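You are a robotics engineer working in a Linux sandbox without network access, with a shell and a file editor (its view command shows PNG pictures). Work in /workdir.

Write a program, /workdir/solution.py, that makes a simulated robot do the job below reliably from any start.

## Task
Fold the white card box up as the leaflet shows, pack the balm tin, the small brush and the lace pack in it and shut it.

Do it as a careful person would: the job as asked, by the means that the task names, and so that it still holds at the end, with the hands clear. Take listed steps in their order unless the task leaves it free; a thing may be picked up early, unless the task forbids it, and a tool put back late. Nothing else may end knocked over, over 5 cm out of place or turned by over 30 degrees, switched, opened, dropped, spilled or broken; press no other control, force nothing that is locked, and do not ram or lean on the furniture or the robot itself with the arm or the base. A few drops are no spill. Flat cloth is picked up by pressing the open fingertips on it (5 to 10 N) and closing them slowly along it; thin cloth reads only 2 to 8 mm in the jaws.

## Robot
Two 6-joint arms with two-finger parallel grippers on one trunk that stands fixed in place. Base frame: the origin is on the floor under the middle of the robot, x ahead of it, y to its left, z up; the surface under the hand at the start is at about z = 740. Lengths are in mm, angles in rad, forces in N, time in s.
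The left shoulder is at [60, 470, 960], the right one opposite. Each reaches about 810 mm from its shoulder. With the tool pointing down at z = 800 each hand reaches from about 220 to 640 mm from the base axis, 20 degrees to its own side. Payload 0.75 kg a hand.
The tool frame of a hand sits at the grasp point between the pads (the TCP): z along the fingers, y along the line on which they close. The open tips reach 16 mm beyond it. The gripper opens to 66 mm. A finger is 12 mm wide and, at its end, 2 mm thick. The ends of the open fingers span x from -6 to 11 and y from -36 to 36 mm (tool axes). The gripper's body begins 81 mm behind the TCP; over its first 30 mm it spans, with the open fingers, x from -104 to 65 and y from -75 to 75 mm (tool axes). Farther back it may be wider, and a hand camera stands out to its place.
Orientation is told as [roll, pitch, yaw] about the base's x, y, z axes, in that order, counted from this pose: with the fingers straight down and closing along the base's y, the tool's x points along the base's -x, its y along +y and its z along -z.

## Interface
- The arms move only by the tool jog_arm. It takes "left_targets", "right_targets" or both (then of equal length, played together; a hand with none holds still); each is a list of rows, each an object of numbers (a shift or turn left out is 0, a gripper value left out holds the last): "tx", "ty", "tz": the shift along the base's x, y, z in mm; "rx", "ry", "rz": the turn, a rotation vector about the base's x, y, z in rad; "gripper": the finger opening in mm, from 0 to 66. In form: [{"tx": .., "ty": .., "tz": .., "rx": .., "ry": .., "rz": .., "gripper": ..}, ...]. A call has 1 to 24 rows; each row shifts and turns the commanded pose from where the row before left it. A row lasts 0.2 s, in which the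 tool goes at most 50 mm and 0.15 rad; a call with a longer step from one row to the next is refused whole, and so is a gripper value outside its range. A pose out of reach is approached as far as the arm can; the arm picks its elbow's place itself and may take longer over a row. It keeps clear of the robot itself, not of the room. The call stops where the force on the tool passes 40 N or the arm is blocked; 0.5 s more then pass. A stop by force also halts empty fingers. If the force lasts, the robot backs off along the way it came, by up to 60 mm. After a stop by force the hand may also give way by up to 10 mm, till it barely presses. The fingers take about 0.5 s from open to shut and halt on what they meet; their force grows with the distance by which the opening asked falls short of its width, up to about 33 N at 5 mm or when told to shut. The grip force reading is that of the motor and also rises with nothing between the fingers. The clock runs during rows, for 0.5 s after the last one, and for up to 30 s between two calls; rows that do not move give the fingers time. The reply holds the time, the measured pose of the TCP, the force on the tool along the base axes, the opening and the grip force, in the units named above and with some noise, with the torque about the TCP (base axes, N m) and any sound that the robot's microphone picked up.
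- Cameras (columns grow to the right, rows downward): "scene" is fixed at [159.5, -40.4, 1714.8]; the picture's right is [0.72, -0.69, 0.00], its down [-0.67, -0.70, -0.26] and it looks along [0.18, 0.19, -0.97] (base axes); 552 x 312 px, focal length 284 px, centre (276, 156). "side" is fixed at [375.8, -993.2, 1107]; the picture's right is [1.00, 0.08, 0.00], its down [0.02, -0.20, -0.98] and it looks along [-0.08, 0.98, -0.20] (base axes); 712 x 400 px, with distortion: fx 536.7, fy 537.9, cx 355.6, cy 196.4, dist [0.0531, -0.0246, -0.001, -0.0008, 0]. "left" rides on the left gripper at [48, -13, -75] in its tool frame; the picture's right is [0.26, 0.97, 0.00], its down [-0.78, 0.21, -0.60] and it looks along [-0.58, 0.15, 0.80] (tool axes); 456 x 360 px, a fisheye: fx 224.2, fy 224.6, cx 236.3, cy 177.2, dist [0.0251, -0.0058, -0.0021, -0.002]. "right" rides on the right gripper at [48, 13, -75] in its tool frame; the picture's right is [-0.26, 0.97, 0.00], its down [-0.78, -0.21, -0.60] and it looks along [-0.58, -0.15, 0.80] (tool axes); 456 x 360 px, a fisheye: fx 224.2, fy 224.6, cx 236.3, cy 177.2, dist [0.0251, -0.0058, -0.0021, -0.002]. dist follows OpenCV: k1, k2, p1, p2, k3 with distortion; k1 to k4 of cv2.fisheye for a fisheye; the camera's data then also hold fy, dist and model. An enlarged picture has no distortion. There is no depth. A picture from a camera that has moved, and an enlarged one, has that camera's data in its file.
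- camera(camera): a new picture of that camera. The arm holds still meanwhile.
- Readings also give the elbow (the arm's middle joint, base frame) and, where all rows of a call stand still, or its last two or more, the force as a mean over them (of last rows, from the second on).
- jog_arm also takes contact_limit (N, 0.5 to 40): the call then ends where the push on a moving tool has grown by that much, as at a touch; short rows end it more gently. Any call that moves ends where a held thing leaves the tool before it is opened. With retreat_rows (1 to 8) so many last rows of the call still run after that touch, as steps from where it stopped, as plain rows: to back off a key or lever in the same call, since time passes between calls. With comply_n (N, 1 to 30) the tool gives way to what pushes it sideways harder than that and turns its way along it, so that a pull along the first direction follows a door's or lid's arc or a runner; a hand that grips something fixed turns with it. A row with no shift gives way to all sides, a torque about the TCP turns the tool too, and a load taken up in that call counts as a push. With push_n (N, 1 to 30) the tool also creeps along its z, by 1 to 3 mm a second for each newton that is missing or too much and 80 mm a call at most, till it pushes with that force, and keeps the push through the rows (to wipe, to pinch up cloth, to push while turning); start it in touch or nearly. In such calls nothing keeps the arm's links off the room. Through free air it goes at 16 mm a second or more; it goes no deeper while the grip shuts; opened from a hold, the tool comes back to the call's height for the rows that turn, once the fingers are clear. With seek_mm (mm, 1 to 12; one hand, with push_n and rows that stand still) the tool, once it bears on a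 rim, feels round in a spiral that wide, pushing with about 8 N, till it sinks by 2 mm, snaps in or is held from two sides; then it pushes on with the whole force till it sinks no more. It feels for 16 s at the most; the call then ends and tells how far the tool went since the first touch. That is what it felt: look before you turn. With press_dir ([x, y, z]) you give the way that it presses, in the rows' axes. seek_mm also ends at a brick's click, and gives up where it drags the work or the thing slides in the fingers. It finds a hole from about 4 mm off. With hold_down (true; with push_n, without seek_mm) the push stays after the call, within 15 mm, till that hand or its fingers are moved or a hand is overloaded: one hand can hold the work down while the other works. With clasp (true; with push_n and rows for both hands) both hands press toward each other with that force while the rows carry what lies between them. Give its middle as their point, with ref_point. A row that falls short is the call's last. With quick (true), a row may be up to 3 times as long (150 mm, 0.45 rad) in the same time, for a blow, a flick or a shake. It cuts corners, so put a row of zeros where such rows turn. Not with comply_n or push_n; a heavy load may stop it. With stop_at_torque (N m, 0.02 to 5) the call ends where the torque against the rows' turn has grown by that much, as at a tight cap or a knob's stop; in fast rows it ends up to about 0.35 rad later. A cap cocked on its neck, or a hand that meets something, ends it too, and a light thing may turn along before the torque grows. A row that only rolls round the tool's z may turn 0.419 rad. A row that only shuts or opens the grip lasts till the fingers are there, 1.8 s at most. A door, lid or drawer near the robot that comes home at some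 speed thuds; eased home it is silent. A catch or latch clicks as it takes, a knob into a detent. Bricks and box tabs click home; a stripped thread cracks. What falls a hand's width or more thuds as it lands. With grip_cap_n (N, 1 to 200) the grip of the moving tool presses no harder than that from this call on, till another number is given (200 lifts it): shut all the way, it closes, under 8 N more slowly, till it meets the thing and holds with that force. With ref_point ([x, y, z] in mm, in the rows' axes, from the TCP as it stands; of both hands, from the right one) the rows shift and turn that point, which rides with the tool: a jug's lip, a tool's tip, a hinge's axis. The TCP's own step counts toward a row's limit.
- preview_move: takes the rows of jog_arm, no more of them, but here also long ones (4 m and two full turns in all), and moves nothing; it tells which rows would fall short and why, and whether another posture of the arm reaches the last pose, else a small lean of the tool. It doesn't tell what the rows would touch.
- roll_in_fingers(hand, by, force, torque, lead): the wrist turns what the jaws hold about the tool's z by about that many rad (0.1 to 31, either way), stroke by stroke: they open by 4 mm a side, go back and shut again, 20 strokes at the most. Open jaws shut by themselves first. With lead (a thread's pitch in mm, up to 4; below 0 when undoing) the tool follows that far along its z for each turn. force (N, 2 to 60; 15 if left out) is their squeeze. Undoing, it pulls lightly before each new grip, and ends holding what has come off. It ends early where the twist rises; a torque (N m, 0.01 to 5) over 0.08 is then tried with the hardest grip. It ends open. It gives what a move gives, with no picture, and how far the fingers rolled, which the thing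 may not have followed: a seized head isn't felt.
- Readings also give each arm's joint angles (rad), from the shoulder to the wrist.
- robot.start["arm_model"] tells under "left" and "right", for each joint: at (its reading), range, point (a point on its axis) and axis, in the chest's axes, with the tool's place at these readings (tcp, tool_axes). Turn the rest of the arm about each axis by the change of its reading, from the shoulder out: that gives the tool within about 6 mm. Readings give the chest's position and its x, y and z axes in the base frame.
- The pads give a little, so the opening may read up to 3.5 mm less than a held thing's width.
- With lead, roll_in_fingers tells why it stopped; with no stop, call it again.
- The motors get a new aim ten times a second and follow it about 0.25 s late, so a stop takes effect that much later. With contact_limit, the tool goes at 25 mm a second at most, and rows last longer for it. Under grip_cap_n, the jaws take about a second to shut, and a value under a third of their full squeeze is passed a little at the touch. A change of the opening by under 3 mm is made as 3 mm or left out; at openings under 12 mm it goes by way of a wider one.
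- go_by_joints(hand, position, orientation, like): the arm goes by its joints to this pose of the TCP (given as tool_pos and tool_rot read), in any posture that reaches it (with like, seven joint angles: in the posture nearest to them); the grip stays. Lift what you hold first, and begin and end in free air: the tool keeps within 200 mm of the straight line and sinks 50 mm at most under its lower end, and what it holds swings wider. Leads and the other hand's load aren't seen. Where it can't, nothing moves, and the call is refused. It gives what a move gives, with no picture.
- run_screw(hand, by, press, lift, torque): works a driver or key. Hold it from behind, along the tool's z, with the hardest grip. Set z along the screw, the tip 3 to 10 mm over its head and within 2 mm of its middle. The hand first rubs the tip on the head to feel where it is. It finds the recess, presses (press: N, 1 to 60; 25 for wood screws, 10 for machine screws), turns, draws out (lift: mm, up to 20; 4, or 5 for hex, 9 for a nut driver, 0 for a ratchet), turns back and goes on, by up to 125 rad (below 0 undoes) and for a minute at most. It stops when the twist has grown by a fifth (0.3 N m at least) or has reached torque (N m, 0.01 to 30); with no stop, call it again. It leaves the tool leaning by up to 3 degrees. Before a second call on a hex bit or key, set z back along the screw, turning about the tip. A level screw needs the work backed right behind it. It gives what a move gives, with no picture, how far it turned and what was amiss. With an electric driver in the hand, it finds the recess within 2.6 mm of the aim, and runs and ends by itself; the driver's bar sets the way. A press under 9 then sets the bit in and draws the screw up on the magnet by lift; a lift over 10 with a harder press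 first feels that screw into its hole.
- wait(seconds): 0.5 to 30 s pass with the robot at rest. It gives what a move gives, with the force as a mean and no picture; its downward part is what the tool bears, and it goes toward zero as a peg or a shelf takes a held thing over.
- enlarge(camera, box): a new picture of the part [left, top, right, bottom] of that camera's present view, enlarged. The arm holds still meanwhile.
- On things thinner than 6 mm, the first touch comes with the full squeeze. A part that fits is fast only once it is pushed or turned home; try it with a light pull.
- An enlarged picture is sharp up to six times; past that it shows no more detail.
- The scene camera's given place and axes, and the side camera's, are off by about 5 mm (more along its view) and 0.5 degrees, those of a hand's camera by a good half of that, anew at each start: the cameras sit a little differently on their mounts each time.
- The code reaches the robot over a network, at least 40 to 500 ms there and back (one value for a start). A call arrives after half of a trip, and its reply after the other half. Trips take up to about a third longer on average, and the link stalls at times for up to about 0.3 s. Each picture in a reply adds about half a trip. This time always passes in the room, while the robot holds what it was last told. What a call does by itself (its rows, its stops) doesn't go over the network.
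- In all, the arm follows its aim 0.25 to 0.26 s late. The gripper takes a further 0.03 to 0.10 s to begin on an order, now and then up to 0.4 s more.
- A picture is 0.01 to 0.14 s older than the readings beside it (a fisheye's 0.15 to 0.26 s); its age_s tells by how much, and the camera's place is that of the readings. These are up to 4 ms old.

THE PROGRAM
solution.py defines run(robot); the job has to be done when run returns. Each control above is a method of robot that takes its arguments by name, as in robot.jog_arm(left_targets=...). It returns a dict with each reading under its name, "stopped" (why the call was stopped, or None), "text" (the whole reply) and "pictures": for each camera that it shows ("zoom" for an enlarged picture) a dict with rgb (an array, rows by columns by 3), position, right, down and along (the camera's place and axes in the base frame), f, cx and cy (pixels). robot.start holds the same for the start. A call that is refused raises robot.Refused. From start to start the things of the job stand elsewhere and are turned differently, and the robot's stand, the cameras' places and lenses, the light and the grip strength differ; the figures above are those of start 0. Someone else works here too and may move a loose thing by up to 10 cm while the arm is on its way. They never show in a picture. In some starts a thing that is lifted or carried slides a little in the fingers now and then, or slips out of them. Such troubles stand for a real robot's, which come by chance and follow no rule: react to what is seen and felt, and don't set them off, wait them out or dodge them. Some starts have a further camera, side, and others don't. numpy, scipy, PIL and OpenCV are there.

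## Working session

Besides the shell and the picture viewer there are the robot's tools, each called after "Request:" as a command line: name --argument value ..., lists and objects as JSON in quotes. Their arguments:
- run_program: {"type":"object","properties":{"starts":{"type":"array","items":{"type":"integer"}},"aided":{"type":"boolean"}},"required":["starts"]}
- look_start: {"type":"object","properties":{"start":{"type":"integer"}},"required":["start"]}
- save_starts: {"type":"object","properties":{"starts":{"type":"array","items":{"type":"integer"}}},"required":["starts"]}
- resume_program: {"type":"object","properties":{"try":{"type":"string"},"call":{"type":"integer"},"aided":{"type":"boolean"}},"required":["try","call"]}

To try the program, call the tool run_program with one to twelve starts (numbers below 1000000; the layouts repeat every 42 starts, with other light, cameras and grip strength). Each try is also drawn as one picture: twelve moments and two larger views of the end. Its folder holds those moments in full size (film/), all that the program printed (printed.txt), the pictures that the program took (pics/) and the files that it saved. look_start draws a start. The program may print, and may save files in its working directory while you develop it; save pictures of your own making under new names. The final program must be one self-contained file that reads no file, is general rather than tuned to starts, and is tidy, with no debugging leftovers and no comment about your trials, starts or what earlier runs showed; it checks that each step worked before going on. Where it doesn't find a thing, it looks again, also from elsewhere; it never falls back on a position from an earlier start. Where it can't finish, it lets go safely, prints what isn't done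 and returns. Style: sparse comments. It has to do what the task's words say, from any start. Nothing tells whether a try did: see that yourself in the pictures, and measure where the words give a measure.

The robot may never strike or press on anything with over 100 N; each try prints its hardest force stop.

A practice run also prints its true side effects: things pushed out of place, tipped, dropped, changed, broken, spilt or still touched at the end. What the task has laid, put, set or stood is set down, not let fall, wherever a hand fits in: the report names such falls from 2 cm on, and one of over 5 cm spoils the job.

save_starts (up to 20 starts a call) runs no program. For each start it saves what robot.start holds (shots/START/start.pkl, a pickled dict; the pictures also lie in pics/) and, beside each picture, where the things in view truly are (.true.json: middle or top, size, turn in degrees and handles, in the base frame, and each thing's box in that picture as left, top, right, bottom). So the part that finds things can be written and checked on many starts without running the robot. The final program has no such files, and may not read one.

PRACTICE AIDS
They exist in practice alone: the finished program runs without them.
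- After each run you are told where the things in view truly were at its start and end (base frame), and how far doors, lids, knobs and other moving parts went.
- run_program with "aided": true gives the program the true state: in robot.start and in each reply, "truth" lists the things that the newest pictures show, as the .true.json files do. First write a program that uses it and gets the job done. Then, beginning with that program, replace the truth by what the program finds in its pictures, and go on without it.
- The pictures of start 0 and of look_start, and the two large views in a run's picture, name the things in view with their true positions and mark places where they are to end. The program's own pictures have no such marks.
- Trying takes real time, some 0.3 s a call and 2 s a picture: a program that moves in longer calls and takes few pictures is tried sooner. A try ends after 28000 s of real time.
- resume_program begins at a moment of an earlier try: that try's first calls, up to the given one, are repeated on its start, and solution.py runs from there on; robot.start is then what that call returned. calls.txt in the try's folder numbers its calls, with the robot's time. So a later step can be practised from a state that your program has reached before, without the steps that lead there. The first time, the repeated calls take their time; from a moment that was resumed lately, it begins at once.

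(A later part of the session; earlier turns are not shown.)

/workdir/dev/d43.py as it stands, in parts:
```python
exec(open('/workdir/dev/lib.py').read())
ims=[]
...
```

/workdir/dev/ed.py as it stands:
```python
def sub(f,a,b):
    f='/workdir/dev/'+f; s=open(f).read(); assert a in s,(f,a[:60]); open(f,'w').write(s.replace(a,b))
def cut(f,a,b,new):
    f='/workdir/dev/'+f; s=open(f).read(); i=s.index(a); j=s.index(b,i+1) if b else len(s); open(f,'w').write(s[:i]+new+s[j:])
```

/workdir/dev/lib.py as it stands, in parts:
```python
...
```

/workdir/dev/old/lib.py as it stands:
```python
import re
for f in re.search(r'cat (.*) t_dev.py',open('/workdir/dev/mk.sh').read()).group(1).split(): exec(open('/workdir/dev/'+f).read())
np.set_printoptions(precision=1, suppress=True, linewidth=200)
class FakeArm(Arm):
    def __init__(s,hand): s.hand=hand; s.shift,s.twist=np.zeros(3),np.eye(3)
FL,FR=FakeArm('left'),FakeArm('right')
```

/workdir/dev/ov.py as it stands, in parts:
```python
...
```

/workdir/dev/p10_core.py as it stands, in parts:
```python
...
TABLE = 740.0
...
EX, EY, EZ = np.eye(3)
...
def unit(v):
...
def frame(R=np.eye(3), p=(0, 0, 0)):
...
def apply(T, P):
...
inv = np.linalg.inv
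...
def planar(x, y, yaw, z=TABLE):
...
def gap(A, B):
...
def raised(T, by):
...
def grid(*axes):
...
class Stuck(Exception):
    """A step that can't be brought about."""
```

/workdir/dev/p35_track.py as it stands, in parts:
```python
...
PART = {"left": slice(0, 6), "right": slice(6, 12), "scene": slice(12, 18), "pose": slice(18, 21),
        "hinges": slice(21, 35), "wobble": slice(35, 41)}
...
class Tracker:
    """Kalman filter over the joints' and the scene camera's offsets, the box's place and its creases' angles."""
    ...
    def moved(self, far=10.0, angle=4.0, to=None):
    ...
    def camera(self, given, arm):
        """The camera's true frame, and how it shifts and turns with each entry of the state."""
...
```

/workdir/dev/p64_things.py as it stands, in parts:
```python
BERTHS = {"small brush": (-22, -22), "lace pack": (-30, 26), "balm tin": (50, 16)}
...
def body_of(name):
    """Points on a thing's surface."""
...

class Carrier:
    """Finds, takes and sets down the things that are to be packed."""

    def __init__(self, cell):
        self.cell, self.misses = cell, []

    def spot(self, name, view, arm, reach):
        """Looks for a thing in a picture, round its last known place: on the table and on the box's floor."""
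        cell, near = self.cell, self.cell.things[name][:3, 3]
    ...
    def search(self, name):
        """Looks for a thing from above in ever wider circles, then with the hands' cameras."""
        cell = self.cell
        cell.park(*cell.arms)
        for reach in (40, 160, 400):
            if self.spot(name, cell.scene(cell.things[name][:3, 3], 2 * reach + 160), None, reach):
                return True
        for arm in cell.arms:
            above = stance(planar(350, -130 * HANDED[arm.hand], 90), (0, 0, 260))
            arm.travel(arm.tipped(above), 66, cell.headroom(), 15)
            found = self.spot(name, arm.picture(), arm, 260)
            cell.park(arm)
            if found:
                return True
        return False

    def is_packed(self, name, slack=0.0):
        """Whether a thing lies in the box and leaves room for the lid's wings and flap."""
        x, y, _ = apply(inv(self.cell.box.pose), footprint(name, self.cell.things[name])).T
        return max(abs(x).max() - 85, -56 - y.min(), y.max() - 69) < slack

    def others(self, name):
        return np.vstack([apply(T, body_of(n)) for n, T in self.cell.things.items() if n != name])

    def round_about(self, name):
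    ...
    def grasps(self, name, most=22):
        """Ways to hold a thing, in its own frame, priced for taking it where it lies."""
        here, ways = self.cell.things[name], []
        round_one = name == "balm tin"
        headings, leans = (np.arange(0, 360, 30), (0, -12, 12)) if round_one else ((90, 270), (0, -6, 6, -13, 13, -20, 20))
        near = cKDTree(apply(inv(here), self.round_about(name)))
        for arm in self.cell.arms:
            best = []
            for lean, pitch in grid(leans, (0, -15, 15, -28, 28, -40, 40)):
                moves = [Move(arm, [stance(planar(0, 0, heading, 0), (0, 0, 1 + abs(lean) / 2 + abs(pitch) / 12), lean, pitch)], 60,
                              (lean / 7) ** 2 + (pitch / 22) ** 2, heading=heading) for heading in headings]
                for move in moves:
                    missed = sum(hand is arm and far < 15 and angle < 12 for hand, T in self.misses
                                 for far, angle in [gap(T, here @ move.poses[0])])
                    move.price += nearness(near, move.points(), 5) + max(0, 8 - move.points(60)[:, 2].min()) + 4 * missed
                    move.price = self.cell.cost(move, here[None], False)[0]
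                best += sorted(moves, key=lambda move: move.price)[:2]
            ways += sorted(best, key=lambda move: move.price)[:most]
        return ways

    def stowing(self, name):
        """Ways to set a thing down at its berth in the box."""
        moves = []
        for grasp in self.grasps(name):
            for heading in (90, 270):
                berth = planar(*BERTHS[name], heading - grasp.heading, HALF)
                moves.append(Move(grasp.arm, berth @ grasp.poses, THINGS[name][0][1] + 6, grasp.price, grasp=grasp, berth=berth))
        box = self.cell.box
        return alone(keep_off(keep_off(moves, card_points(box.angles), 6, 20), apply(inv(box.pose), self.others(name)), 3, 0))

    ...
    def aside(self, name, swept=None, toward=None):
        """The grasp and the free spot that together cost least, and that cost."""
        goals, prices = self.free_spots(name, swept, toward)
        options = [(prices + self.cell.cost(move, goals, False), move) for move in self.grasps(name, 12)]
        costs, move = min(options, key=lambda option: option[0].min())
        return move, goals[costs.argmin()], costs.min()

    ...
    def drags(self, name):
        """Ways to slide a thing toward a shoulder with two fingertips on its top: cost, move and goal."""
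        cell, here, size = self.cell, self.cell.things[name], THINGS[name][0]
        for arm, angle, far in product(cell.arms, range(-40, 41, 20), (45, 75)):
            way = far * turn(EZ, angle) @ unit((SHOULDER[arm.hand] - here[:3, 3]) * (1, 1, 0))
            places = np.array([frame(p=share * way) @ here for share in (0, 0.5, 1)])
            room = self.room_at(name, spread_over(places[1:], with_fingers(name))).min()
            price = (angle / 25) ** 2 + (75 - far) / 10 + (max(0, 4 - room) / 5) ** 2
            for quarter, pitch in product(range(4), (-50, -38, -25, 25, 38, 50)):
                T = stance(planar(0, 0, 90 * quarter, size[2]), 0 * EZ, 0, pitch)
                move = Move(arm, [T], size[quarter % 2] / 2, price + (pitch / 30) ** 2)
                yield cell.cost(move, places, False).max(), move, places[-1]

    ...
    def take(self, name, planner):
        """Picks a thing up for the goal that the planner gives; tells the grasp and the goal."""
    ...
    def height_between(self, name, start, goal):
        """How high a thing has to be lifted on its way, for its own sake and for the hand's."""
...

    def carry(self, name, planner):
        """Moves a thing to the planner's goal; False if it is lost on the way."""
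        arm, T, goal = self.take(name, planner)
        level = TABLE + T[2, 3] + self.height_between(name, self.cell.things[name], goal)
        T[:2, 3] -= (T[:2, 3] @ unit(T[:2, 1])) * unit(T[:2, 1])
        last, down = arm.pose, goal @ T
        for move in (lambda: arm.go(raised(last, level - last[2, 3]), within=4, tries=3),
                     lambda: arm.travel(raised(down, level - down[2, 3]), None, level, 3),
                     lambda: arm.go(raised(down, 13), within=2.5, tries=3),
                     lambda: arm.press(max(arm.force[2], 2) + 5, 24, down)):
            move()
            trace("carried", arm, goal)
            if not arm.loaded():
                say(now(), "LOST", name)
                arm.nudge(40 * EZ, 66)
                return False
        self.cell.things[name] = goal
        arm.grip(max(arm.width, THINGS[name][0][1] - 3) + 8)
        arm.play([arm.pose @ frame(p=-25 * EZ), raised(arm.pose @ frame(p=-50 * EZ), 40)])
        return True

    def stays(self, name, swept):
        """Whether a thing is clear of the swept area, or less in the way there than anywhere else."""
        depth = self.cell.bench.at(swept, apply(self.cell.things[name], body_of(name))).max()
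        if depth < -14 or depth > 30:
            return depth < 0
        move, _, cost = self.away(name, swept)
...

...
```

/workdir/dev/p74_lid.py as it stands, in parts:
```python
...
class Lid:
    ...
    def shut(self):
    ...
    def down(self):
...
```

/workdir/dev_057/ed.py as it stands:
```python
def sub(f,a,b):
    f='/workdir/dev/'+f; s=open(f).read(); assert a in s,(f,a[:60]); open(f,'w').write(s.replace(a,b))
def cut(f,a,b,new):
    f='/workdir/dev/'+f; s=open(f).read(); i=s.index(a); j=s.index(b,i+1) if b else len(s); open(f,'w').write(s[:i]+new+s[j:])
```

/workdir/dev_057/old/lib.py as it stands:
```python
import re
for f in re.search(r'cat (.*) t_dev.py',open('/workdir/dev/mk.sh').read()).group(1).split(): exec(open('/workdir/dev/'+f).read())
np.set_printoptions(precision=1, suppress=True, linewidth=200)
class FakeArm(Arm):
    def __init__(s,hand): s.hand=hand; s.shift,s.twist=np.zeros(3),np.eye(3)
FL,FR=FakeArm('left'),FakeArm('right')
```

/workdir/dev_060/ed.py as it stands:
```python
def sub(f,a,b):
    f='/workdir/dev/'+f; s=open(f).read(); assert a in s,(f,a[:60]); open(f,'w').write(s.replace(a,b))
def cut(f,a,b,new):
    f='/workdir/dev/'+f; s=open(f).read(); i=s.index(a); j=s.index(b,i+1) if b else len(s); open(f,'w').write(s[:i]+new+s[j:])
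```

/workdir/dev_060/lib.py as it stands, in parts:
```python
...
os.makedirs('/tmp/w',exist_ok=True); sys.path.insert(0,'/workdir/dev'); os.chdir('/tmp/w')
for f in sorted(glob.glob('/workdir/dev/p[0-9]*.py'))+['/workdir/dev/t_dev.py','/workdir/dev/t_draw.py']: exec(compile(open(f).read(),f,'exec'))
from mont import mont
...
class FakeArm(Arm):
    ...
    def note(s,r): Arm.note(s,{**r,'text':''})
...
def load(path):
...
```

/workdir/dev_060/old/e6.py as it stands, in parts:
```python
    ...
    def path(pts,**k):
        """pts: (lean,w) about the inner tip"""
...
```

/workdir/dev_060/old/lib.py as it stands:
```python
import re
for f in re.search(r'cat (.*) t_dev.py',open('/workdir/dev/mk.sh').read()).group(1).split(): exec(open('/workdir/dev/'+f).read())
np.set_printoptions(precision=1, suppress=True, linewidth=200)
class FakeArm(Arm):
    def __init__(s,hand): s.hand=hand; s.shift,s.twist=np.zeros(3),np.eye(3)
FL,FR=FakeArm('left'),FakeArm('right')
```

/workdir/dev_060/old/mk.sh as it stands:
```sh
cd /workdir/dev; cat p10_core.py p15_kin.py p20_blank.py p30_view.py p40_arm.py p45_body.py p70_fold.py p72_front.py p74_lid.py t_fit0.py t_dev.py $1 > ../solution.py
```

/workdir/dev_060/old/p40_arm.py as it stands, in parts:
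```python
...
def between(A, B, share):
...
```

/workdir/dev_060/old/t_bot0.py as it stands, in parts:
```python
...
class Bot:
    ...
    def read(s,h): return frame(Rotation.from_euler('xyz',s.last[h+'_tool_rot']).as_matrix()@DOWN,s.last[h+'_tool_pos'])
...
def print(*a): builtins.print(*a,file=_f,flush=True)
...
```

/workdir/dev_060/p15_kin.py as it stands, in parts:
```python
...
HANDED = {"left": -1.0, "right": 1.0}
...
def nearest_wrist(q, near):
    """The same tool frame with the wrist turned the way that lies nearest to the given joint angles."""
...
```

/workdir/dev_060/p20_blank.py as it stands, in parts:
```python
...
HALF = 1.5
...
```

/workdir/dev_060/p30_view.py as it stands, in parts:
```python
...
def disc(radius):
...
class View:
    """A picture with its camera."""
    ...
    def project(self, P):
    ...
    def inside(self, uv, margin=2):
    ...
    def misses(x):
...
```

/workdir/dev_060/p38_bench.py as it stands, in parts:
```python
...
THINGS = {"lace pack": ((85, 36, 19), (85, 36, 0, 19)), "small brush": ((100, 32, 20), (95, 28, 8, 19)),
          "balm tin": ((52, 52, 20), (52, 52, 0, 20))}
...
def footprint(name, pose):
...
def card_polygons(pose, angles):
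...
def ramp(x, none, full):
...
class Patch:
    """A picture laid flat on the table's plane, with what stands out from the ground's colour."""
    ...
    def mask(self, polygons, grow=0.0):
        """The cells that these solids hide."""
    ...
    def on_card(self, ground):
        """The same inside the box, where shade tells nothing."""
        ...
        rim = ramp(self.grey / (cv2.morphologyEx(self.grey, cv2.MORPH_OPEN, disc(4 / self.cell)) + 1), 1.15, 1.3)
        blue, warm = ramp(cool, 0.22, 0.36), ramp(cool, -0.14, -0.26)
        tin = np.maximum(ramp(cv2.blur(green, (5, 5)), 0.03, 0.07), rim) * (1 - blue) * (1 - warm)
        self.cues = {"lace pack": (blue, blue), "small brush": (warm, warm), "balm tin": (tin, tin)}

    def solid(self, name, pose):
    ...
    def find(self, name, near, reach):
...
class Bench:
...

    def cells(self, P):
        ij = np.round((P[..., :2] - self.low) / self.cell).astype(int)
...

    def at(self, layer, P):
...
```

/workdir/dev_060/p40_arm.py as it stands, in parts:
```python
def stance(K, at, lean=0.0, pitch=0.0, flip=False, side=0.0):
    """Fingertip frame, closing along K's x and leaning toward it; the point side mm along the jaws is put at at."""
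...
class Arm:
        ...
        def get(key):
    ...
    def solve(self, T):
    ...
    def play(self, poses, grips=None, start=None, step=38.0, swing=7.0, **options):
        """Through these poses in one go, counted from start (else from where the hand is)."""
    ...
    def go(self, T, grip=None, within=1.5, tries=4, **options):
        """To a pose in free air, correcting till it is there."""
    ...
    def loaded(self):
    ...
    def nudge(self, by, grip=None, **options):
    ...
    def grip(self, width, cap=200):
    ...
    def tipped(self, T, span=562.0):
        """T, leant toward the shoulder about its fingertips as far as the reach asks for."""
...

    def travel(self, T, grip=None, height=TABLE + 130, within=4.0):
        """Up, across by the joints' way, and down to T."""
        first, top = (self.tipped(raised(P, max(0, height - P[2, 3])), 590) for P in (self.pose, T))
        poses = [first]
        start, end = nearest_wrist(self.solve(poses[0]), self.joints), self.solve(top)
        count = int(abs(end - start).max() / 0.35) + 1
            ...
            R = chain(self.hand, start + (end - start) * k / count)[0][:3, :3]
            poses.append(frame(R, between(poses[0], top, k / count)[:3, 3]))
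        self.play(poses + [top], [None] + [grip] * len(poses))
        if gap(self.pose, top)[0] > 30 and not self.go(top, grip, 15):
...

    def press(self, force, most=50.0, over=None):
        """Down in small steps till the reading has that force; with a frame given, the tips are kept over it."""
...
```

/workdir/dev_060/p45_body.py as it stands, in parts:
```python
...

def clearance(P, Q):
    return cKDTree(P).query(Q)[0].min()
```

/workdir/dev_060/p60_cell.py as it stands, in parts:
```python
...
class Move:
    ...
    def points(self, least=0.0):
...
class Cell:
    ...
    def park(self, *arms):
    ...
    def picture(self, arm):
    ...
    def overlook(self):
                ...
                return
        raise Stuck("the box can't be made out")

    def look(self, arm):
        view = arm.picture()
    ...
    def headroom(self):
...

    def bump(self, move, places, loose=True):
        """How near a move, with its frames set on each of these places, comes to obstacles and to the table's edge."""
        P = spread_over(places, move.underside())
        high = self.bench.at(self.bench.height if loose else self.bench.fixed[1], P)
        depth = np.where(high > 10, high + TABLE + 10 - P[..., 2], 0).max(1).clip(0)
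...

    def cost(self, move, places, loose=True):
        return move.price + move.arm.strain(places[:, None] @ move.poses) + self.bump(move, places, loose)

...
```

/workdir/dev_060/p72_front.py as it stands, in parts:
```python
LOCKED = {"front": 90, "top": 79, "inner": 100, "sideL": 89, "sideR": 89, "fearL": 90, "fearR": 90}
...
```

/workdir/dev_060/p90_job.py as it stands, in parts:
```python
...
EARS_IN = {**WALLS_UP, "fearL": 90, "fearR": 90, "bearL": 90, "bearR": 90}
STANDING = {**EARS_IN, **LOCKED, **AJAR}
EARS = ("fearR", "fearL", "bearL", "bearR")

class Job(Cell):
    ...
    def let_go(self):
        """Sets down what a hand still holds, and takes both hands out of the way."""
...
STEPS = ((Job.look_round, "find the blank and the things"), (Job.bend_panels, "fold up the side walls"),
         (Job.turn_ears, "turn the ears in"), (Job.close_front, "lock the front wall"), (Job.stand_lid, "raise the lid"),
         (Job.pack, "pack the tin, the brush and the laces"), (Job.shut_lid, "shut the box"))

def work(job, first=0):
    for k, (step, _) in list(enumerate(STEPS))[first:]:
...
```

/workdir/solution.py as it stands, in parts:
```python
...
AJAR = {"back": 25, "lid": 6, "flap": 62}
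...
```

View /tmp/m.png

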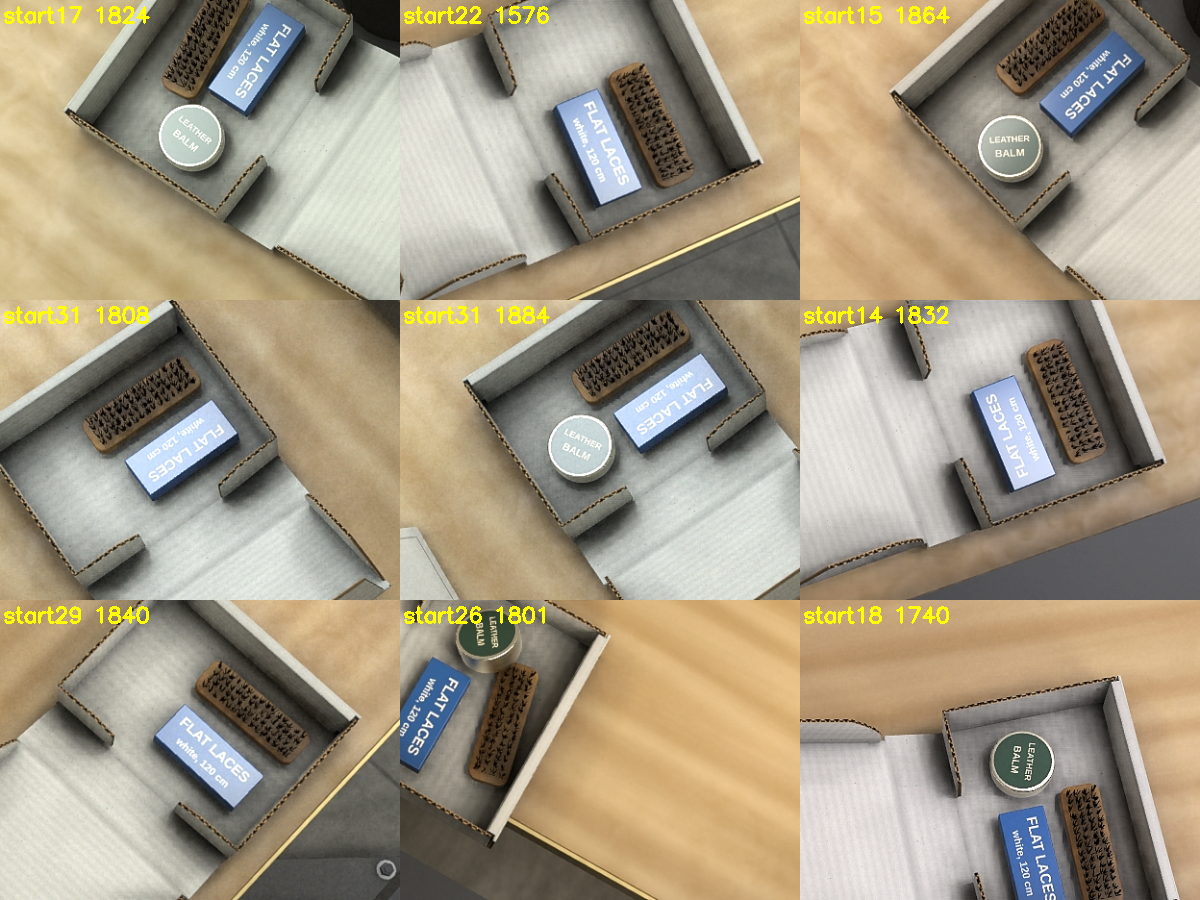

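```bash
cd /workdir/dev; cat > d44.py <<'E'
exec(open('/workdir/dev/lib.py').read())
D=[]
for d in sorted(glob.glob('/workdir/runs/05[5-7]_*')+glob.glob('/workdir/runs/06[01]_*')):
    if not os.path.exists(d+'/mark_stood.pkl') or not os.path.exists(d+'/mark_packed.pkl'): continue
    run=d.split('/')[-1]; m=load(run+'/mark_stood.pkl'); e=load(run+'/mark_packed.pkl')
    L=pickle.load(open(d+'/log.pkl','rb'))
    if len(L)<e['call']: continue
    T={}; last=None
    for i,(n,r) in enumerate(L[:e['call']+1]):
        for t in r.get('truth') or []: T[t['name']]=t
        if i>m['call'] and n=='enlarge' and 'fit' not in r:
            pose=r['true']['pose']; inb={k:T[k] for k in THINGS if k in T and abs(apply(inv(pose),T[k]['centre'])[0])<88 and abs(apply(inv(pose),T[k]['centre'])[1])<68}
            v=View(r['pictures']['zoom']); mid=v.project(pose[:3,3])
            b=r['kw']['box']
            if b[3]-b[1]<110 and v.inside(mid[None],60)[0] and (len(inb),)!=last:
                last=(len(inb),); D.append((run,i,r['pictures']['zoom'],e['job'].box.x.copy(),pose,r['true']['ang'],{k:(t['centre'],t['yaw']) for k,t in inb.items()}))
pickle.dump(D,open('/tmp/inbox.pkl','wb')); print(len(D),len({d[0] for d in D}))
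E
python3 d44.py
cat > d45.py <<'E'
exec(open('/workdir/dev/lib.py').read())
D=pickle.load(open('/tmp/inbox.pkl','rb'))
R={n:[] for n in THINGS}; F={n:[] for n in THINGS}; G={n:[] for n in THINGS}
for run,i,pic,x,pose,ang,inb in D:
    tr=Tracker(); tr.x[:]=x; v=View(pic); near=pose[:3,3]
    patch=Patch(v,tr.camera(v.pose,None)[0],near[:2]-150,near[:2]+150,1.3)
    floor,*walls=card_polygons(pose,ang); P={k:planar(*c[:2],y,743) for k,(c,y) in inb.items()}
    base=patch.known&patch.mask([floor])&~patch.mask(walls,2)
    for name in THINGS:
        for masked in (True,False):
            if name in P and not masked: continue
            patch.known=base&~patch.mask([patch.solid(n,T) for n,T in P.items() if n!=name and masked],3)
            patch.on_card(patch.known)
            f,q=patch.find(name,P[name][:3,3] if name in P else near,40 if name in P else 75)
            if name in P: R[name].append((round(q,2),run[4:],i,int(gap(f,P[name])[0])))
            else: (F if masked else G)[name].append((round(q,2),run[4:],i))
for n in THINGS:
    print(n,len(R[n]),'low',[tuple(map(str,r)) for r in sorted(R[n])[:7]],'maxerr',max(r[3] for r in R[n])); print('  false',[float(r[0]) for r in sorted(F[n])[-4:]],' unmasked',[tuple(map(str,r)) for r in sorted(G[n])[-4:]])
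E
time python3 d45.py
```

```text
123 41
lace pack 82 low [('0.23', 'start31', '1874', '4'), ('0.24', 'start31', '1807', '4'), ('0.29', 'start14', '1831', '37'), ('0.29', 'start14', '1891', '36'), ('0.35', 'start22', '1631', '6'), ('0.36', 'start22', '1575', '6'), ('0.43', 'start29', '1882', '4')] maxerr 37
  false [0.35, 0.35, 0.35, 0.36]  unmasked [('0.3', 'start8', '1656'), ('0.3', 'start9', '1541'), ('0.31', 'start26', '1694'), ('0.31', 'start35', '1694')]
small brush 123 low [('0.69', 'start26', '1774', '10'), ('0.72', 'start20', '1828', '9'), ('0.76', 'start28', '1702', '8'), ('0.77', 'start16', '1698', '8'), ('0.77', 'start16', '1795', '8'), ('0.77', 'start16', '2012', '9'), ('0.77', 'start16', '2058', '9')] maxerr 11
  false []  unmasked []
balm tin 41 low [('0.26', 'start17', '1822', '50'), ('0.26', 'start31', '1874', '51'), ('0.32', 'start15', '1862', '4'), ('0.54', 'start29', '1882', '4'), ('0.71', 'start23', '1564', '5'), ('0.71', 'start26', '1774', '14'), ('0.76', 'start4', '1718', '7')] maxerr 51
  false [0.31, 0.31, 0.31, 0.33]  unmasked [('0.28', 'start3', '1481'), ('0.28', 'start35', '1694'), ('0.28', 'start35', '1740'), ('0.28', 'start39', '1755')]
real	1m7.345s
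user	1m7.380s
sys	0m0.100s
```

```bash
cd /workdir/dev; cat > d46.py <<'E'
exec(open('/workdir/dev/lib.py').read())
D=pickle.load(open('/tmp/inbox.pkl','rb'))
np.set_printoptions(precision=2,suppress=True)
rows=[]
for run,i,pic,x,pose,ang,inb in D:
    if len(inb)<3: continue
    tr=Tracker(); tr.x[:]=x; v=View(pic); near=pose[:3,3]
    patch=Patch(v,tr.camera(v.pose,None)[0],near[:2]-150,near[:2]+150,1.3)
    floor,*walls=card_polygons(pose,ang); P={k:planar(*c[:2],y,743) for k,(c,y) in inb.items()}
    base=patch.known&patch.mask([floor])&~patch.mask(walls,2)
    M={n:patch.mask([patch.solid(n,T)]) for n,T in P.items()}
    g=base&~patch.mask([patch.solid(n,T) for n,T in P.items()],8)
    H=cv2.blur(patch.hue,(3,3))-np.median(patch.hue[g],0); gr=patch.grey/np.median(patch.grey[g])
    er=lambda m: cv2.erode(m.astype(np.uint8),disc(6))>0
    l,t=er(M['lace pack']),er(M['balm tin'])
    rows.append((np.median(H[l,0]),run[4:],'floor cool',np.percentile(H[g,0],(2,98)),'green',np.percentile(H[g,1],(2,98)),'grey',np.percentile(gr[g],(5,95)),'lace',np.median(H[l],0),'tin',np.median(H[t],0),'%.2f'%np.median(gr[t])))
for r in sorted(rows,key=lambda r:r[0])[:14]+sorted(rows,key=lambda r:r[0])[-3:]: print(*r[1:])
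print(np.max([r[3] for r in rows],0),np.max([r[11] for r in rows],0))
E
python3 d46.py
```

```text
start14 floor cool [-0.21  0.01] green [-0.    0.02] grey [0.33 1.42] lace [ 0.21 -0.04] tin [0.08 0.08] 0.92
start31 floor cool [-0.26  0.02] green [-0.01  0.03] grey [0.29 1.5 ] lace [ 0.22 -0.05] tin [0.07 0.  ] 1.78
start22 floor cool [-0.12  0.02] green [-0.01  0.02] grey [0.37 1.62] lace [ 0.24 -0.04] tin [0.08 0.07] 1.04
start29 floor cool [-0.17  0.02] green [-0.01  0.02] grey [0.35 1.57] lace [ 0.26 -0.04] tin [0.08 0.04] 1.33
start17 floor cool [-0.14  0.01] green [-0.01  0.02] grey [0.31 1.54] lace [ 0.31 -0.05] tin [0.08 0.01] 1.69
start14 floor cool [-0.25  0.01] green [-0.    0.02] grey [0.55 1.45] lace [ 0.33 -0.04] tin [0.09 0.1 ] 0.84
start19 floor cool [-0.3   0.02] green [-0.01  0.03] grey [0.33 1.56] lace [ 0.35 -0.05] tin [0.09 0.13] 0.76
start5 floor cool [-0.34  0.02] green [-0.01  0.03] grey [0.41 1.54] lace [ 0.39 -0.06] tin [0.08 0.06] 1.28
start28 floor cool [-0.27  0.02] green [-0.01  0.02] grey [0.33 1.65] lace [ 0.39 -0.05] tin [0.09 0.13] 0.80
start21 floor cool [-0.13  0.02] green [-0.01  0.03] grey [0.33 1.6 ] lace [ 0.43 -0.05] tin [0.09 0.06] 1.16
start5 floor cool [-0.36  0.01] green [-0.01  0.03] grey [0.37 1.5 ] lace [ 0.44 -0.06] tin [0.07 0.06] 1.13
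start13 floor cool [-0.33  0.03] green [-0.01  0.08] grey [0.31 1.57] lace [ 0.45 -0.05] tin [0.09 0.11] 0.84
start5 floor cool [-0.33  0.02] green [-0.01  0.03] grey [0.41 1.53] lace [ 0.45 -0.06] tin [0.08 0.07] 1.02
start15 floor cool [-0.33  0.01] green [-0.01  0.03] grey [0.31 1.57] lace [ 0.52 -0.05] tin [0.07 0.03] 1.51
start16 floor cool [-0.07  0.02] green [-0.01  0.01] grey [0.65 1.55] lace [0.9 0. ] tin [0.13 0.22] 0.54
start24 floor cool [-0.05  0.02] green [-0.01  0.01] grey [0.61 1.49] lace [0.95 0.01] tin [0.17 0.25] 0.54
start9 floor cool [-0.23  0.01] green [-0.    0.01] grey [0.6 1.6] lace [0.99 0.03] tin [0.11 0.22] 0.47
[-0.03  0.71] [0.17 0.25]
```

```bash
cd /workdir/dev; cat > /tmp/e.py <<'E'
exec(open('/workdir/dev/ed.py').read())
sub('p38_bench.py','''        blue, warm = ramp(cool, 0.22, 0.36), ramp(cool, -0.14, -0.26)
        tin = np.maximum(ramp(cv2.blur(green, (5, 5)), 0.03, 0.07), rim) * (1 - blue) * (1 - warm)
''','''        blue, warm = ramp(cool - 1.5 * green.clip(0), 0.11, 0.18), ramp(cool, -0.14, -0.26)
        tin = np.maximum(ramp(cv2.blur(cool + green, (5, 5)), 0.035, 0.065), rim) * (1 - blue) * (1 - warm)
''')
E
python3 /tmp/e.py; time python3 d45.py
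```

```text
lace pack 82 low [('0.88', 'start11', '1584', '4'), ('0.88', 'start20', '1828', '11'), ('0.89', 'start11', '1541', '4'), ('0.89', 'start25', '1771', '3'), ('0.89', 'start25', '1855', '3'), ('0.89', 'start8', '1771', '5'), ('0.9', 'start1', '1777', '5')] maxerr 12
  false [0.35, 0.35, 0.35, 0.36]  unmasked [('0.3', 'start8', '1656'), ('0.3', 'start9', '1541'), ('0.31', 'start26', '1694'), ('0.31', 'start35', '1694')]
small brush 123 low [('0.69', 'start26', '1774', '10'), ('0.72', 'start20', '1828', '9'), ('0.76', 'start28', '1702', '8'), ('0.77', 'start16', '1698', '8'), ('0.77', 'start16', '1795', '8'), ('0.77', 'start16', '2012', '9'), ('0.77', 'start16', '2058', '9')] maxerr 11
  false []  unmasked []
balm tin 41 low [('0.71', 'start26', '1774', '13'), ('0.73', 'start31', '1874', '3'), ('0.76', 'start17', '1822', '3'), ('0.76', 'start4', '1718', '8'), ('0.77', 'start3', '1576', '4'), ('0.77', 'start30', '1882', '5'), ('0.77', 'start32', '1773', '6')] maxerr 13
  false [0.32, 0.32, 0.32, 0.33]  unmasked [('0.28', 'start3', '1481'), ('0.28', 'start35', '1694'), ('0.28', 'start35', '1740'), ('0.28', 'start39', '1755')]
real	1m6.695s
user	1m6.743s
sys	0m0.128s
```

```bash
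cd /workdir/dev; sed -n '1,16p' /workdir/runs/061_start29/out.txt | cut -c1-150; python3 ov.py 061_start29 3 1.0 160 163 164 
```

```text
MARK cal 48
#160 spot lace  r q0.38 454 -17 98 err 22 35 85
#163 spot lace  s q0.45 460 -42 12 err 28 10 -1
MARK room 220
#248 STOP 1 (left hand): the force on the tool 
#252 STOP 1 (left hand): the force on the tool 
#264 shift (510 228 -8) (410 195 -8) 3.1
#307 STOP 2 (left hand): the force on the tool 
sideL #224 0 1 17 15 25 31 69 80 80 #419 f1 p-0.5 (483 243 -4) (465 168 -12)
MARK sideL 419
#419 shift (465 168 -12) (410 210 0) 3.1
#458 STOP 1 (left hand): the force on the tool 
#564 STOP 2 (left hand): the held thing left th
#565 STOP 1 (left hand): the held thing left th
#566 STOP 1 (left hand): the held thing left th
#568 STOP 1 (left hand): the held thing left thTraceback (most recent call last):
  File "/workdir/dev/ov.py", line 5, in <module>
    r=L[int(i)][1]; v=View(list(r['pictures'].values())[0])
                           ~~~~~~~~~~~~~~~~~~~~~~~~~~~~^^^
IndexError: list index out of range
```

```bash
cd /workdir/dev; python3 ov.py 061_start29 2 1.0 160 163; cat > d47.py <<'E'
exec(open('/workdir/dev/lib.py').read())
L=pickle.load(open('/workdir/runs/061_start29/log.pkl','rb')); last=None
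for i in range(40,222):
    for t in L[i][1].get('truth') or []:
        if t['name']=='lace pack':
            c=(*np.round(t['centre']),round(t['yaw']),round(t['tilt']))
            if last is None or np.abs(np.subtract(c,last)).max()>12: print(i,L[i][0],list(L[i][1]['kw'])[:1],np.array(c)); last=c
E
python3 d47.py
```

```text
40 jog_arm ['right_targets'] [501. -20. 749.   9.   0.]
135 jog_arm ['right_targets'] [450. -49. 749.  10.   0.]
152 jog_arm ['right_targets'] [433. -48. 749.  13.   0.]
187 jog_arm ['right_targets'] [428. -55. 764.  15.   2.]
188 jog_arm ['right_targets'] [431. -51. 782.  15.   0.]
189 jog_arm ['right_targets'] [ 512. -102.  798. -111.   25.]
190 jog_arm ['right_targets'] [ 593. -159.  798.  109.   11.]
191 jog_arm ['right_targets'] [ 624. -179.  798.   61.    2.]
192 jog_arm ['right_targets'] [ 623. -188.  780.   60.    1.]
198 jog_arm ['right_targets'] [ 622. -186.  762.   61.    1.]
215 jog_arm ['right_targets'] [ 626. -186.  749.   60.    0.]
```

View /tmp/m.png

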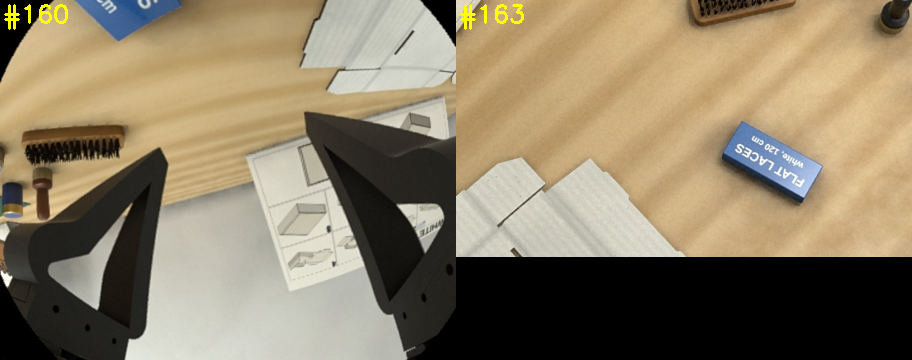

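```bash
cd /workdir/dev; cat > d48.py <<'E'
exec(open('/workdir/dev/lib.py').read())
out=[]; tilts=[]
for d in sorted(glob.glob('/workdir/runs/057_*')+glob.glob('/workdir/runs/06[01]_*')):
    if not os.path.exists(d+'/mark_packed.pkl'): continue
    run=d.split('/')[-1]; m=load(run+'/mark_stood.pkl'); e=load(run+'/mark_packed.pkl')
    L=pickle.load(open(d+'/log.pkl','rb'))
    if len(L)<e['call']: continue
    for h in ('left','right'):
        a=FakeArm(h,e['job'].box.x[PART[h]]); z0=None
        for i in range(m['call'],e['call']):
            n,r=L[i]
            if h+'_targets' not in r['kw']: continue
            rows=r['kw'][h+'_targets']; a.note(r)
            if len(rows)==1 and list(rows[0])==['gripper']:
                if rows[0]['gripper']==0 and a.width>20: z0=a.pose[2,3]; b0=r['true']['pose']
                elif z0 is not None: out.append((round(a.pose[2,3]-z0,1),run[2:],i,round(gap(b0,r['true']['pose'])[0]))); z0=None
out.sort(); print(len(out),[tuple(map(str,o)) for o in out[:4]],[tuple(map(str,o)) for o in out[-10:]]); print([tuple(map(str,o)) for o in out if o[3]>3])
E
python3 d48.py
```

```text
98 [('-1.0', '1_start19', '1673', '1'), ('-0.4', '1_start19', '1625', '1'), ('-0.1', '7_start4', '1627', '0'), ('-0.1', '7_start5', '1820', '5')] [('5.2', '0_start20', '1872', '2'), ('5.2', '1_start19', '1730', '1'), ('5.6', '0_start20', '1826', '3'), ('5.8', '0_start17', '1662', '3'), ('5.9', '0_start17', '1769', '0'), ('6.8', '7_start3', '1527', '2'), ('10.0', '1_start24', '1961', '0'), ('17.3', '0_start17', '1715', '2'), ('21.2', '1_start26', '1768', '0'), ('21.7', '7_start14', '1724', '58')]
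[('-0.1', '7_start5', '1820', '5'), ('2.1', '1_start24', '1859', '18'), ('2.5', '0_start14', '1744', '5'), ('3.3', '0_start11', '1536', '4'), ('3.9', '1_start26', '1687', '30'), ('21.7', '7_start14', '1724', '58')]
```

```bash
cd /workdir/dev; cat > d49.py <<'E'
exec(open('/workdir/dev/lib.py').read())
for run,i1 in (('057_start14',1724),('061_start24',1859),('060_start17',1715),('061_start24',1961)):
    L=pickle.load(open(f'/workdir/runs/{run}/log.pkl','rb')); e=load(run+'/mark_packed.pkl'); h='left' if 'left_targets' in L[i1][1]['kw'] else 'right'
    a=FakeArm(h,e['job'].box.x[PART[h]]); i0=i1-1
    while list(L[i0][1]['kw'][h+'_targets'][0])!=['gripper']: i0-=1
    print(run,h); last=None
    for i in range(i0,i1+1):
        r=L[i][1]; a.note(r); T=inv(L[i0][1]['true']['pose'])@a.pose
        if last is not None and gap(last,T)[0]<5 and i<i1: continue
        last=T
        th=min((t for t in r.get('truth') or [] if t['name'] in THINGS),key=lambda t:np.linalg.norm(t['centre']-a.pose[:3,3]),default=None)
        print(i,len(r['kw'][h+'_targets']),T[:3,3].round(),(T[:3,2]*10).round(0),'w%.0f'%a.width,a.force.round(),np.round(r['true']['tb'])[[0,1,3]],th and (th['name'][:4],apply(inv(r['true']['pose']),th['centre']).round(),round(th['tilt'])))
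E
python3 d49.py
```

```text
057_start14 left
1694 1 [246.  14.   2.] [ 5. -2. -8.] w31 [ 4. -6.  5.] [355.  21.  -2.] ('smal', array([245.,  14.,  10.]), 2)
1695 2 [244.  29.  39.] [ 5. -2. -9.] w31 [ 13. -13.  -5.] [355.  21.  -2.] ('smal', array([243.,  28.,  46.]), 3)
1696 1 [244.  18.  57.] [ 5. -2. -8.] w31 [-0. -1. -5.] [355.  21.  -2.] ('smal', array([244.,  18.,  64.]), 2)
1697 1 [247.  12.  69.] [ 5. -2. -8.] w31 [ 14. -13.  -4.] [355.  21.  -2.] ('smal', array([246.,  12.,  78.]), 2)
1698 24 [101. -74.  74.] [ 3. -3. -9.] w31 [ 12. -14.  -3.] [339.  21.  -8.] ('smal', array([117., -54.,  76.]), 58)
1699 24 [ -58. -166.   76.] [ 1. -6. -8.] w31 [ 3. -6. -4.] [292.  -9. -42.] ('smal', array([  88., -104.,   84.]), 8)
1700 1 [ -63. -169.   76.] [ 1. -6. -8.] w31 [  6. -14.  -4.] [292.  -9. -42.] ('smal', array([  86., -109.,   84.]), 4)
1701 1 [ -70. -169.   70.] [ 1. -6. -8.] w31 [  4. -12.  -3.] [292.  -9. -42.] ('smal', array([  81., -114.,   78.]), 5)
1703 2 [ -69. -171.   33.] [ 1. -6. -8.] w31 [-3.  5.  4.] [292.  -9. -42.] ('smal', array([  82., -115.,   38.]), 25)
1704 1 [ -72. -176.   25.] [ 1. -6. -8.] w31 [-4.  8. 12.] [293.  -8. -42.] ('smal', array([  83., -123.,   30.]), 24)
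1719 1 [ -72. -171.   24.] [ 1. -6. -8.] w31 [ -0. -16.  17.] [295.  -4. -42.] ('smal', array([  81., -123.,   30.]), 24)
1724 1 [ -68. -168.   24.] [ 1. -6. -8.] w38 [ -2. -14.  18.] [302.  -2. -41.] ('smal', array([  73., -125.,    8.]), 0)
061_start24 right
1837 1 [238. -82.   2.] [ 2.  2. -9.] w32 [-14. -10.   3.] [364.  -3.  -2.] ('smal', array([235., -86.,   8.]), 0)
1838 2 [233. -86.  44.] [  2.   2. -10.] w32 [ 1.  0. -4.] [364.  -3.  -2.] ('smal', array([230., -90.,  52.]), 2)
1839 1 [240. -81.  67.] [  2.   2. -10.] w32 [ 9.  6. -4.] [364.  -3.  -2.] ('smal', array([237., -84.,  74.]), 0)
1840 24 [135. -56.  70.] [  1.   1. -10.] w32 [ 7.  7. -4.] [361.  -3.  -3.] ('smal', array([137., -55.,  78.]), 25)
1841 24 [ 24. -31.  75.] [  3.  -2. -10.] w32 [ 7. 10. -4.] [346.  -5.  -9.] ('smal', array([ 41., -23.,  82.]), 12)
1842 9 [-17. -21.  77.] [ 3. -2. -9.] w32 [ 6. 13. -3.] [346.  -5.  -9.] ('smal', array([ -1., -18.,  84.]), 4)
1843 1 [-20. -20.  67.] [ 3. -1. -9.] w32 [ 6. 13. -3.] [346.  -5.  -9.] ('smal', array([ -5., -19.,  74.]), 1)
1844 2 [-21. -18.  36.] [  3.  -1. -10.] w32 [1. 1. 3.] [346.  -5.  -9.] ('smal', array([ -6., -17.,  42.]), 2)
1845 1 [-21. -25.  14.] [ 3. -1. -9.] w32 [-5. -9.  2.] [346.  -5.  -9.] ('smal', array([ -5., -23.,  22.]), 0)
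1846 1 [-19. -21.  17.] [ 3. -1. -9.] w32 [ -5. -10.   2.] [346.  -5.  -9.] ('smal', array([ -3., -20.,  24.]), 1)
1850 1 [-21. -20.  12.] [  3.  -1. -10.] w32 [1. 3. 2.] [346.  -5.  -9.] ('smal', array([ -6., -18.,  18.]), 1)
1854 1 [-22. -21.   6.] [  3.  -1. -10.] w32 [1. 4. 2.] [346.  -5.  -9.] ('smal', array([ -7., -20.,  14.]), 0)
1859 1 [-20. -21.   4.] [ 3. -1. -9.] w39 [ -5. -10.   6.] [346.  -5.  -9.] ('smal', array([ -5., -19.,  12.]), 0)
060_start17 left
1687 1 [227.  97.   2.] [ 6. -1. -8.] w34 [-12.   8.   7.] [364.  26. -23.] ('lace', array([225.,  99.,   8.]), 0)
1688 2 [223. 105.  41.] [ 6. -1. -8.] w34 [ 9. -9. -5.] [364.  26. -23.] ('lace', array([222., 106.,  48.]), 2)
1689 1 [226. 102.  62.] [ 6. -1. -8.] w34 [ 1. -0. -5.] [364.  26. -23.] ('lace', array([225., 103.,  68.]), 1)
1690 1 [228.  95.  70.] [ 6. -1. -8.] w34 [ 13. -10.  -4.] [364.  26. -23.] ('lace', array([226.,  96.,  76.]), 1)
1691 13 [   2. -156.   75.] [ 2. -6. -8.] w34 [ 2. -5. -3.] [364.  26. -23.] ('lace', array([   3., -156.,   80.]), 2)
1693 1 [  -2. -156.   68.] [ 2. -6. -8.] w34 [ 3. -5. -0.] [364.  26. -23.] ('lace', array([   0., -156.,   72.]), 0)
1694 2 [  -3. -156.   20.] [ 2. -6. -8.] w34 [-2.  3.  4.] [364.  26. -23.] ('lace', array([  -1., -156.,   26.]), 0)
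1715 1 [  -2. -156.   19.] [ 2. -6. -7.] w42 [-2. -5. 15.] [365.  28. -24.] ('lace', array([   3., -159.,    8.]), 0)
061_start24 left
1936 1 [219. 461.   2.] [ 6. -3. -8.] w50 [4. 1. 8.] [345.  -9.  -9.] ('balm', array([222., 459.,   8.]), 0)
1937 4 [207. 460. 105.] [ 5. -3. -8.] w50 [ 1.  1. -5.] [345.  -9.  -9.] ('balm', array([210., 458., 112.]), 2)
1938 1 [221. 464. 133.] [ 6. -3. -8.] w50 [ 2.  0. -5.] [345.  -9.  -9.] ('balm', array([224., 462., 140.]), 0)
1939 17 [ 54.  19. 150.] [ 7.  0. -7.] w50 [-4.  8. -1.] [345.  -9.  -9.] ('balm', array([ 58.,  18., 156.]), 3)
1940 1 [ 55.  18. 140.] [ 7.  0. -7.] w50 [ 0. -1.  2.] [345.  -9.  -9.] ('balm', array([ 58.,  18., 146.]), 1)
1941 1 [ 54.  18. 134.] [ 7.  0. -7.] w50 [-1. -2.  1.] [345.  -9.  -9.] ('balm', array([ 57.,  18., 142.]), 1)
1942 4 [51. 23. 14.] [ 7.  0. -8.] w50 [-3.  7.  3.] [345.  -9.  -9.] ('balm', array([54., 22., 22.]), 0)
1943 1 [55. 20. 17.] [ 7.  0. -8.] w50 [-3.  7.  3.] [345.  -9.  -9.] ('balm', array([58., 19., 24.]), 0)
1959 1 [53. 19. 12.] [ 7. -0. -7.] w50 [ 5. -9.  6.] [345.  -9.  -9.] ('balm', array([56., 18., 20.]), 7)
1961 1 [53. 19. 12.] [ 7. -0. -7.] w58 [ 2. -5.  6.] [345.  -9.  -9.] ('balm', array([56., 17., 12.]), 0)
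```

```bash
cd /workdir; cp -r dev dev_061; cd dev; cat > /tmp/e.py <<'E'
import re,glob
exec(open('/workdir/dev/ed.py').read())
for f in sorted(glob.glob('/workdir/dev/p[0-9]*.py')):
    s=open(f).read()
    s=re.sub(r'(?m)^ *(say\(|trace\(|mark\(|note_round\(|end_rounds\(|DEV\[|if DEV\.|if fit: trace_thing|t = TRUE\[).*\n','',s)
    open(f,'w').write(s)
sub('p45_body.py','''

def clearance(P, Q):
    return cKDTree(P).query(Q)[0].min()
''','')
sub('p90_job.py','STANDING = {**EARS_IN, **LOCKED, **AJAR}\n','')
# loads that hang askew
sub('p40_arm.py','''    def travel(self, T, grip=None, height=TABLE + 130, within=4.0):
        """Up, across by the joints' way, and down to T."""''','''    def travel(self, T, grip=None, height=TABLE + 130, within=4.0, load=np.zeros((1, 3))):
        """Up, across by the joints' way, and down to T; higher where that tilts the load (points in the tips' frame)."""''')
sub('p40_arm.py','''            poses.append(frame(R, between(poses[0], top, k / count)[:3, 3]))
''','''            dip = (load @ T[2, :3]).min() - (load @ R[2]).min()
            poses.append(frame(R, between(first, top, k / count)[:3, 3] + max(0, dip) * EZ))
''')
sub('p40_arm.py','nearest_wrist(self.solve(poses[0]), self.joints)','nearest_wrist(self.solve(first), self.joints)')
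# heights with the card
sub('p38_bench.py','''    def cells(self, P):''','''    def heights_with(self, points):
        """The fixed obstacles' heights together with those of these points."""
        layer = np.zeros(self.room.shape, np.float32)
        np.maximum.at(layer, self.cells(points), points[:, 2] - TABLE)
        return np.maximum(self.fixed[1], cv2.dilate(layer, disc(9 / self.cell)))

    def cells(self, P):''')
sub('p60_cell.py','def bump(self, move, places, loose=True):','def bump(self, move, places, heights=None):')
sub('p60_cell.py','self.bench.height if loose else self.bench.fixed[1], P)','self.bench.height if heights is None else heights, P)')
sub('p60_cell.py','def cost(self, move, places, loose=True):','def cost(self, move, places, heights=None):')
sub('p60_cell.py','self.bump(move, places, loose)','self.bump(move, places, heights)')
sub('p64_things.py','self.cell.cost(move, here[None], False)[0]','self.cell.cost(move, here[None], self.cell.bench.fixed[1])[0]')
sub('p64_things.py','''        options = [(prices + self.cell.cost(move, goals, False), move)''','''        heights = self.cell.bench.heights_with(self.round_about(name))
        options = [(prices + self.cell.cost(move, goals, heights), move)''')
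sub('p64_things.py','''        for arm, angle, far in product(''','''        heights = cell.bench.heights_with(self.round_about(name))
        for arm, angle, far in product(''')
sub('p64_things.py','cell.cost(move, places, False).max()','cell.cost(move, places, heights).max()')
# looking from elsewhere
sub('p60_cell.py','''                return
        raise Stuck("the box can't be made out")
''','''                return
        self.box.moved(40, 15)
        if not self.seen_by_hand(self.box.update):
            raise Stuck("the box can't be made out")

    def seen_by_hand(self, found_in):
        """Holds one hand's camera after the other high over the table, till found_in(view, arm) says yes."""
        for arm in self.arms:
            above = stance(planar(350, -130 * HANDED[arm.hand], 90), (0, 0, 260))
            arm.travel(arm.tipped(above), 66, self.headroom(), 15)
            view = self.picture(arm)
            found = arm.mount is not None and found_in(view, arm)
            self.park(arm)
            if found:
                return True
        return False
''')
cut('p64_things.py','''        for arm in cell.arms:
            above = stance(''','''    def is_packed(''','''        return cell.seen_by_hand(lambda view, arm: self.spot(name, view, arm, 260))

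''')
# berths
sub('p64_things.py','''    def stowing(self, name):
        """Ways to set a thing down at its berth in the box."""
        moves = []
''','''    def berth(self, name):
        """A thing's place in the box, shifted if another one lies too near to it."""
        into_box, margin = inv(self.cell.box.pose), 4 if name == "balm tin" else 11
        others = [apply(into_box, footprint(n, T))[:, :2].astype(np.float32) for n, T in self.cell.things.items() if n != name]
        rim = np.unique(body_of(name)[:, :2], axis=0)

        def price(spot):
            overlap = max(cv2.pointPolygonTest(outline, tuple(p), True) for outline in others for p in rim + spot)
            return (max(0, overlap + margin) / 3) ** 2 + (max(0, overhang(rim + spot) + 9) / 2) ** 2 + np.hypot(*spot - BERTHS[name]) / 6
        return min(BERTHS[name] + grid(*[np.arange(-16, 17, 4.0)] * 2), key=price)

    def stowing(self, name):
        """Ways to set a thing down at its berth in the box."""
        moves, spot = [], self.berth(name)
''')
sub('p64_things.py','planar(*BERTHS[name], heading - grasp.heading, HALF)','planar(*spot, heading - grasp.heading, HALF)')
cut('p64_things.py','''    def is_packed(''','''    def others(''','''    def is_packed(self, name, slack=0.0):
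        return overhang(apply(inv(self.cell.box.pose), footprint(name, self.cell.things[name]))) < slack

''')
sub('p64_things.py','''class Carrier:''','''def overhang(P):
    """How far points in the box frame stand out of the space that the lid's wings and flap leave free."""
    return max(abs(P[:, 0]).max() - 85, -56 - P[:, 1].min(), P[:, 1].max() - 69)


class Carrier:''')
cut('p64_things.py','''    def carry(self''','''    def stays(''','''    def bring(self, arm, down, level, load):
        """Lifts what a hand holds to a level, and lowers it toward a pose till it bears; False if it is lost."""
        last = arm.pose
        for move in (lambda: arm.go(raised(last, max(20, level - last[2, 3])), within=4, tries=3),
                     lambda: arm.travel(raised(down, level - down[2, 3]), None, level, 3, load),
                     lambda: arm.go(raised(down, 13), within=2.5, tries=3),
                     lambda: arm.press(max(arm.force[2], 2) + 5, 24, down)):
            move()
            if not arm.loaded():
                return False
        return True

    def carry(self, name, planner):
        """Moves a thing to the planner's goal, or back if it meets something there; False if it is lost on the way."""
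        arm, T, goal = self.take(name, planner)
        origin = self.cell.things[name]
        level = TABLE + T[2, 3] + self.height_between(name, origin, goal)
        T[:2, 3] -= (T[:2, 3] @ unit(T[:2, 1])) * unit(T[:2, 1])
        for place in (goal, origin):
            if not self.bring(arm, place @ T, level, apply(inv(T), body_of(name))):
                arm.nudge(40 * EZ, 66)
                return False
            if arm.pose[2, 3] < (place @ T)[2, 3] + 13:
                break
            self.misses.append((arm, origin @ T))
        self.cell.things[name] = place
        arm.grip(max(arm.width, THINGS[name][0][1] - 3) + 8)
        arm.play([arm.pose @ frame(p=-25 * EZ), raised(arm.pose @ frame(p=-50 * EZ), 40)])
        return True

''')
s=open('p90_job.py').read()
s=s[:s.index('def work(')]+'''def work(job, steps):
    for k, (step, _) in enumerate(steps):
        try:
            step(job)
        except Exception as trouble:
            job.let_go()
            print(f"Stopped: {trouble}. Not done: {'; '.join(what for _, what in steps[k:])}.")
            return
    print("The box is folded, packed and shut.")


def run(robot):
    work(Job(robot), STEPS)
'''
open('p90_job.py','w').write(s)
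E
python3 /tmp/e.py; cat ed.py; cat p[0-9]*.py > /tmp/all.py; python3 -m pyflakes /tmp/all.py; grep -n -E "say|trace|DEV|TRUE|mark\(|now\(|fmt" /tmp/all.py; awk 'length>130' /tmp/all.py | wc -l; wc /tmp/all.py; diff -r ../dev_061 . | grep -c '^[<>]'
```

```text
def sub(f,a,b):
    f='/workdir/dev/'+f; s=open(f).read(); assert a in s,(f,a[:60]); open(f,'w').write(s.replace(a,b))
def cut(f,a,b,new):
    f='/workdir/dev/'+f; s=open(f).read(); i=s.index(a); j=s.index(b,i+1) if b else len(s); open(f,'w').write(s[:i]+new+s[j:])
990:        """Holds one hand's camera after the other high over the table, till found_in(view, arm) says yes."""
11
  2204  13309 109045 /tmp/all.py
181
python3.13: No module named pyflakes
```

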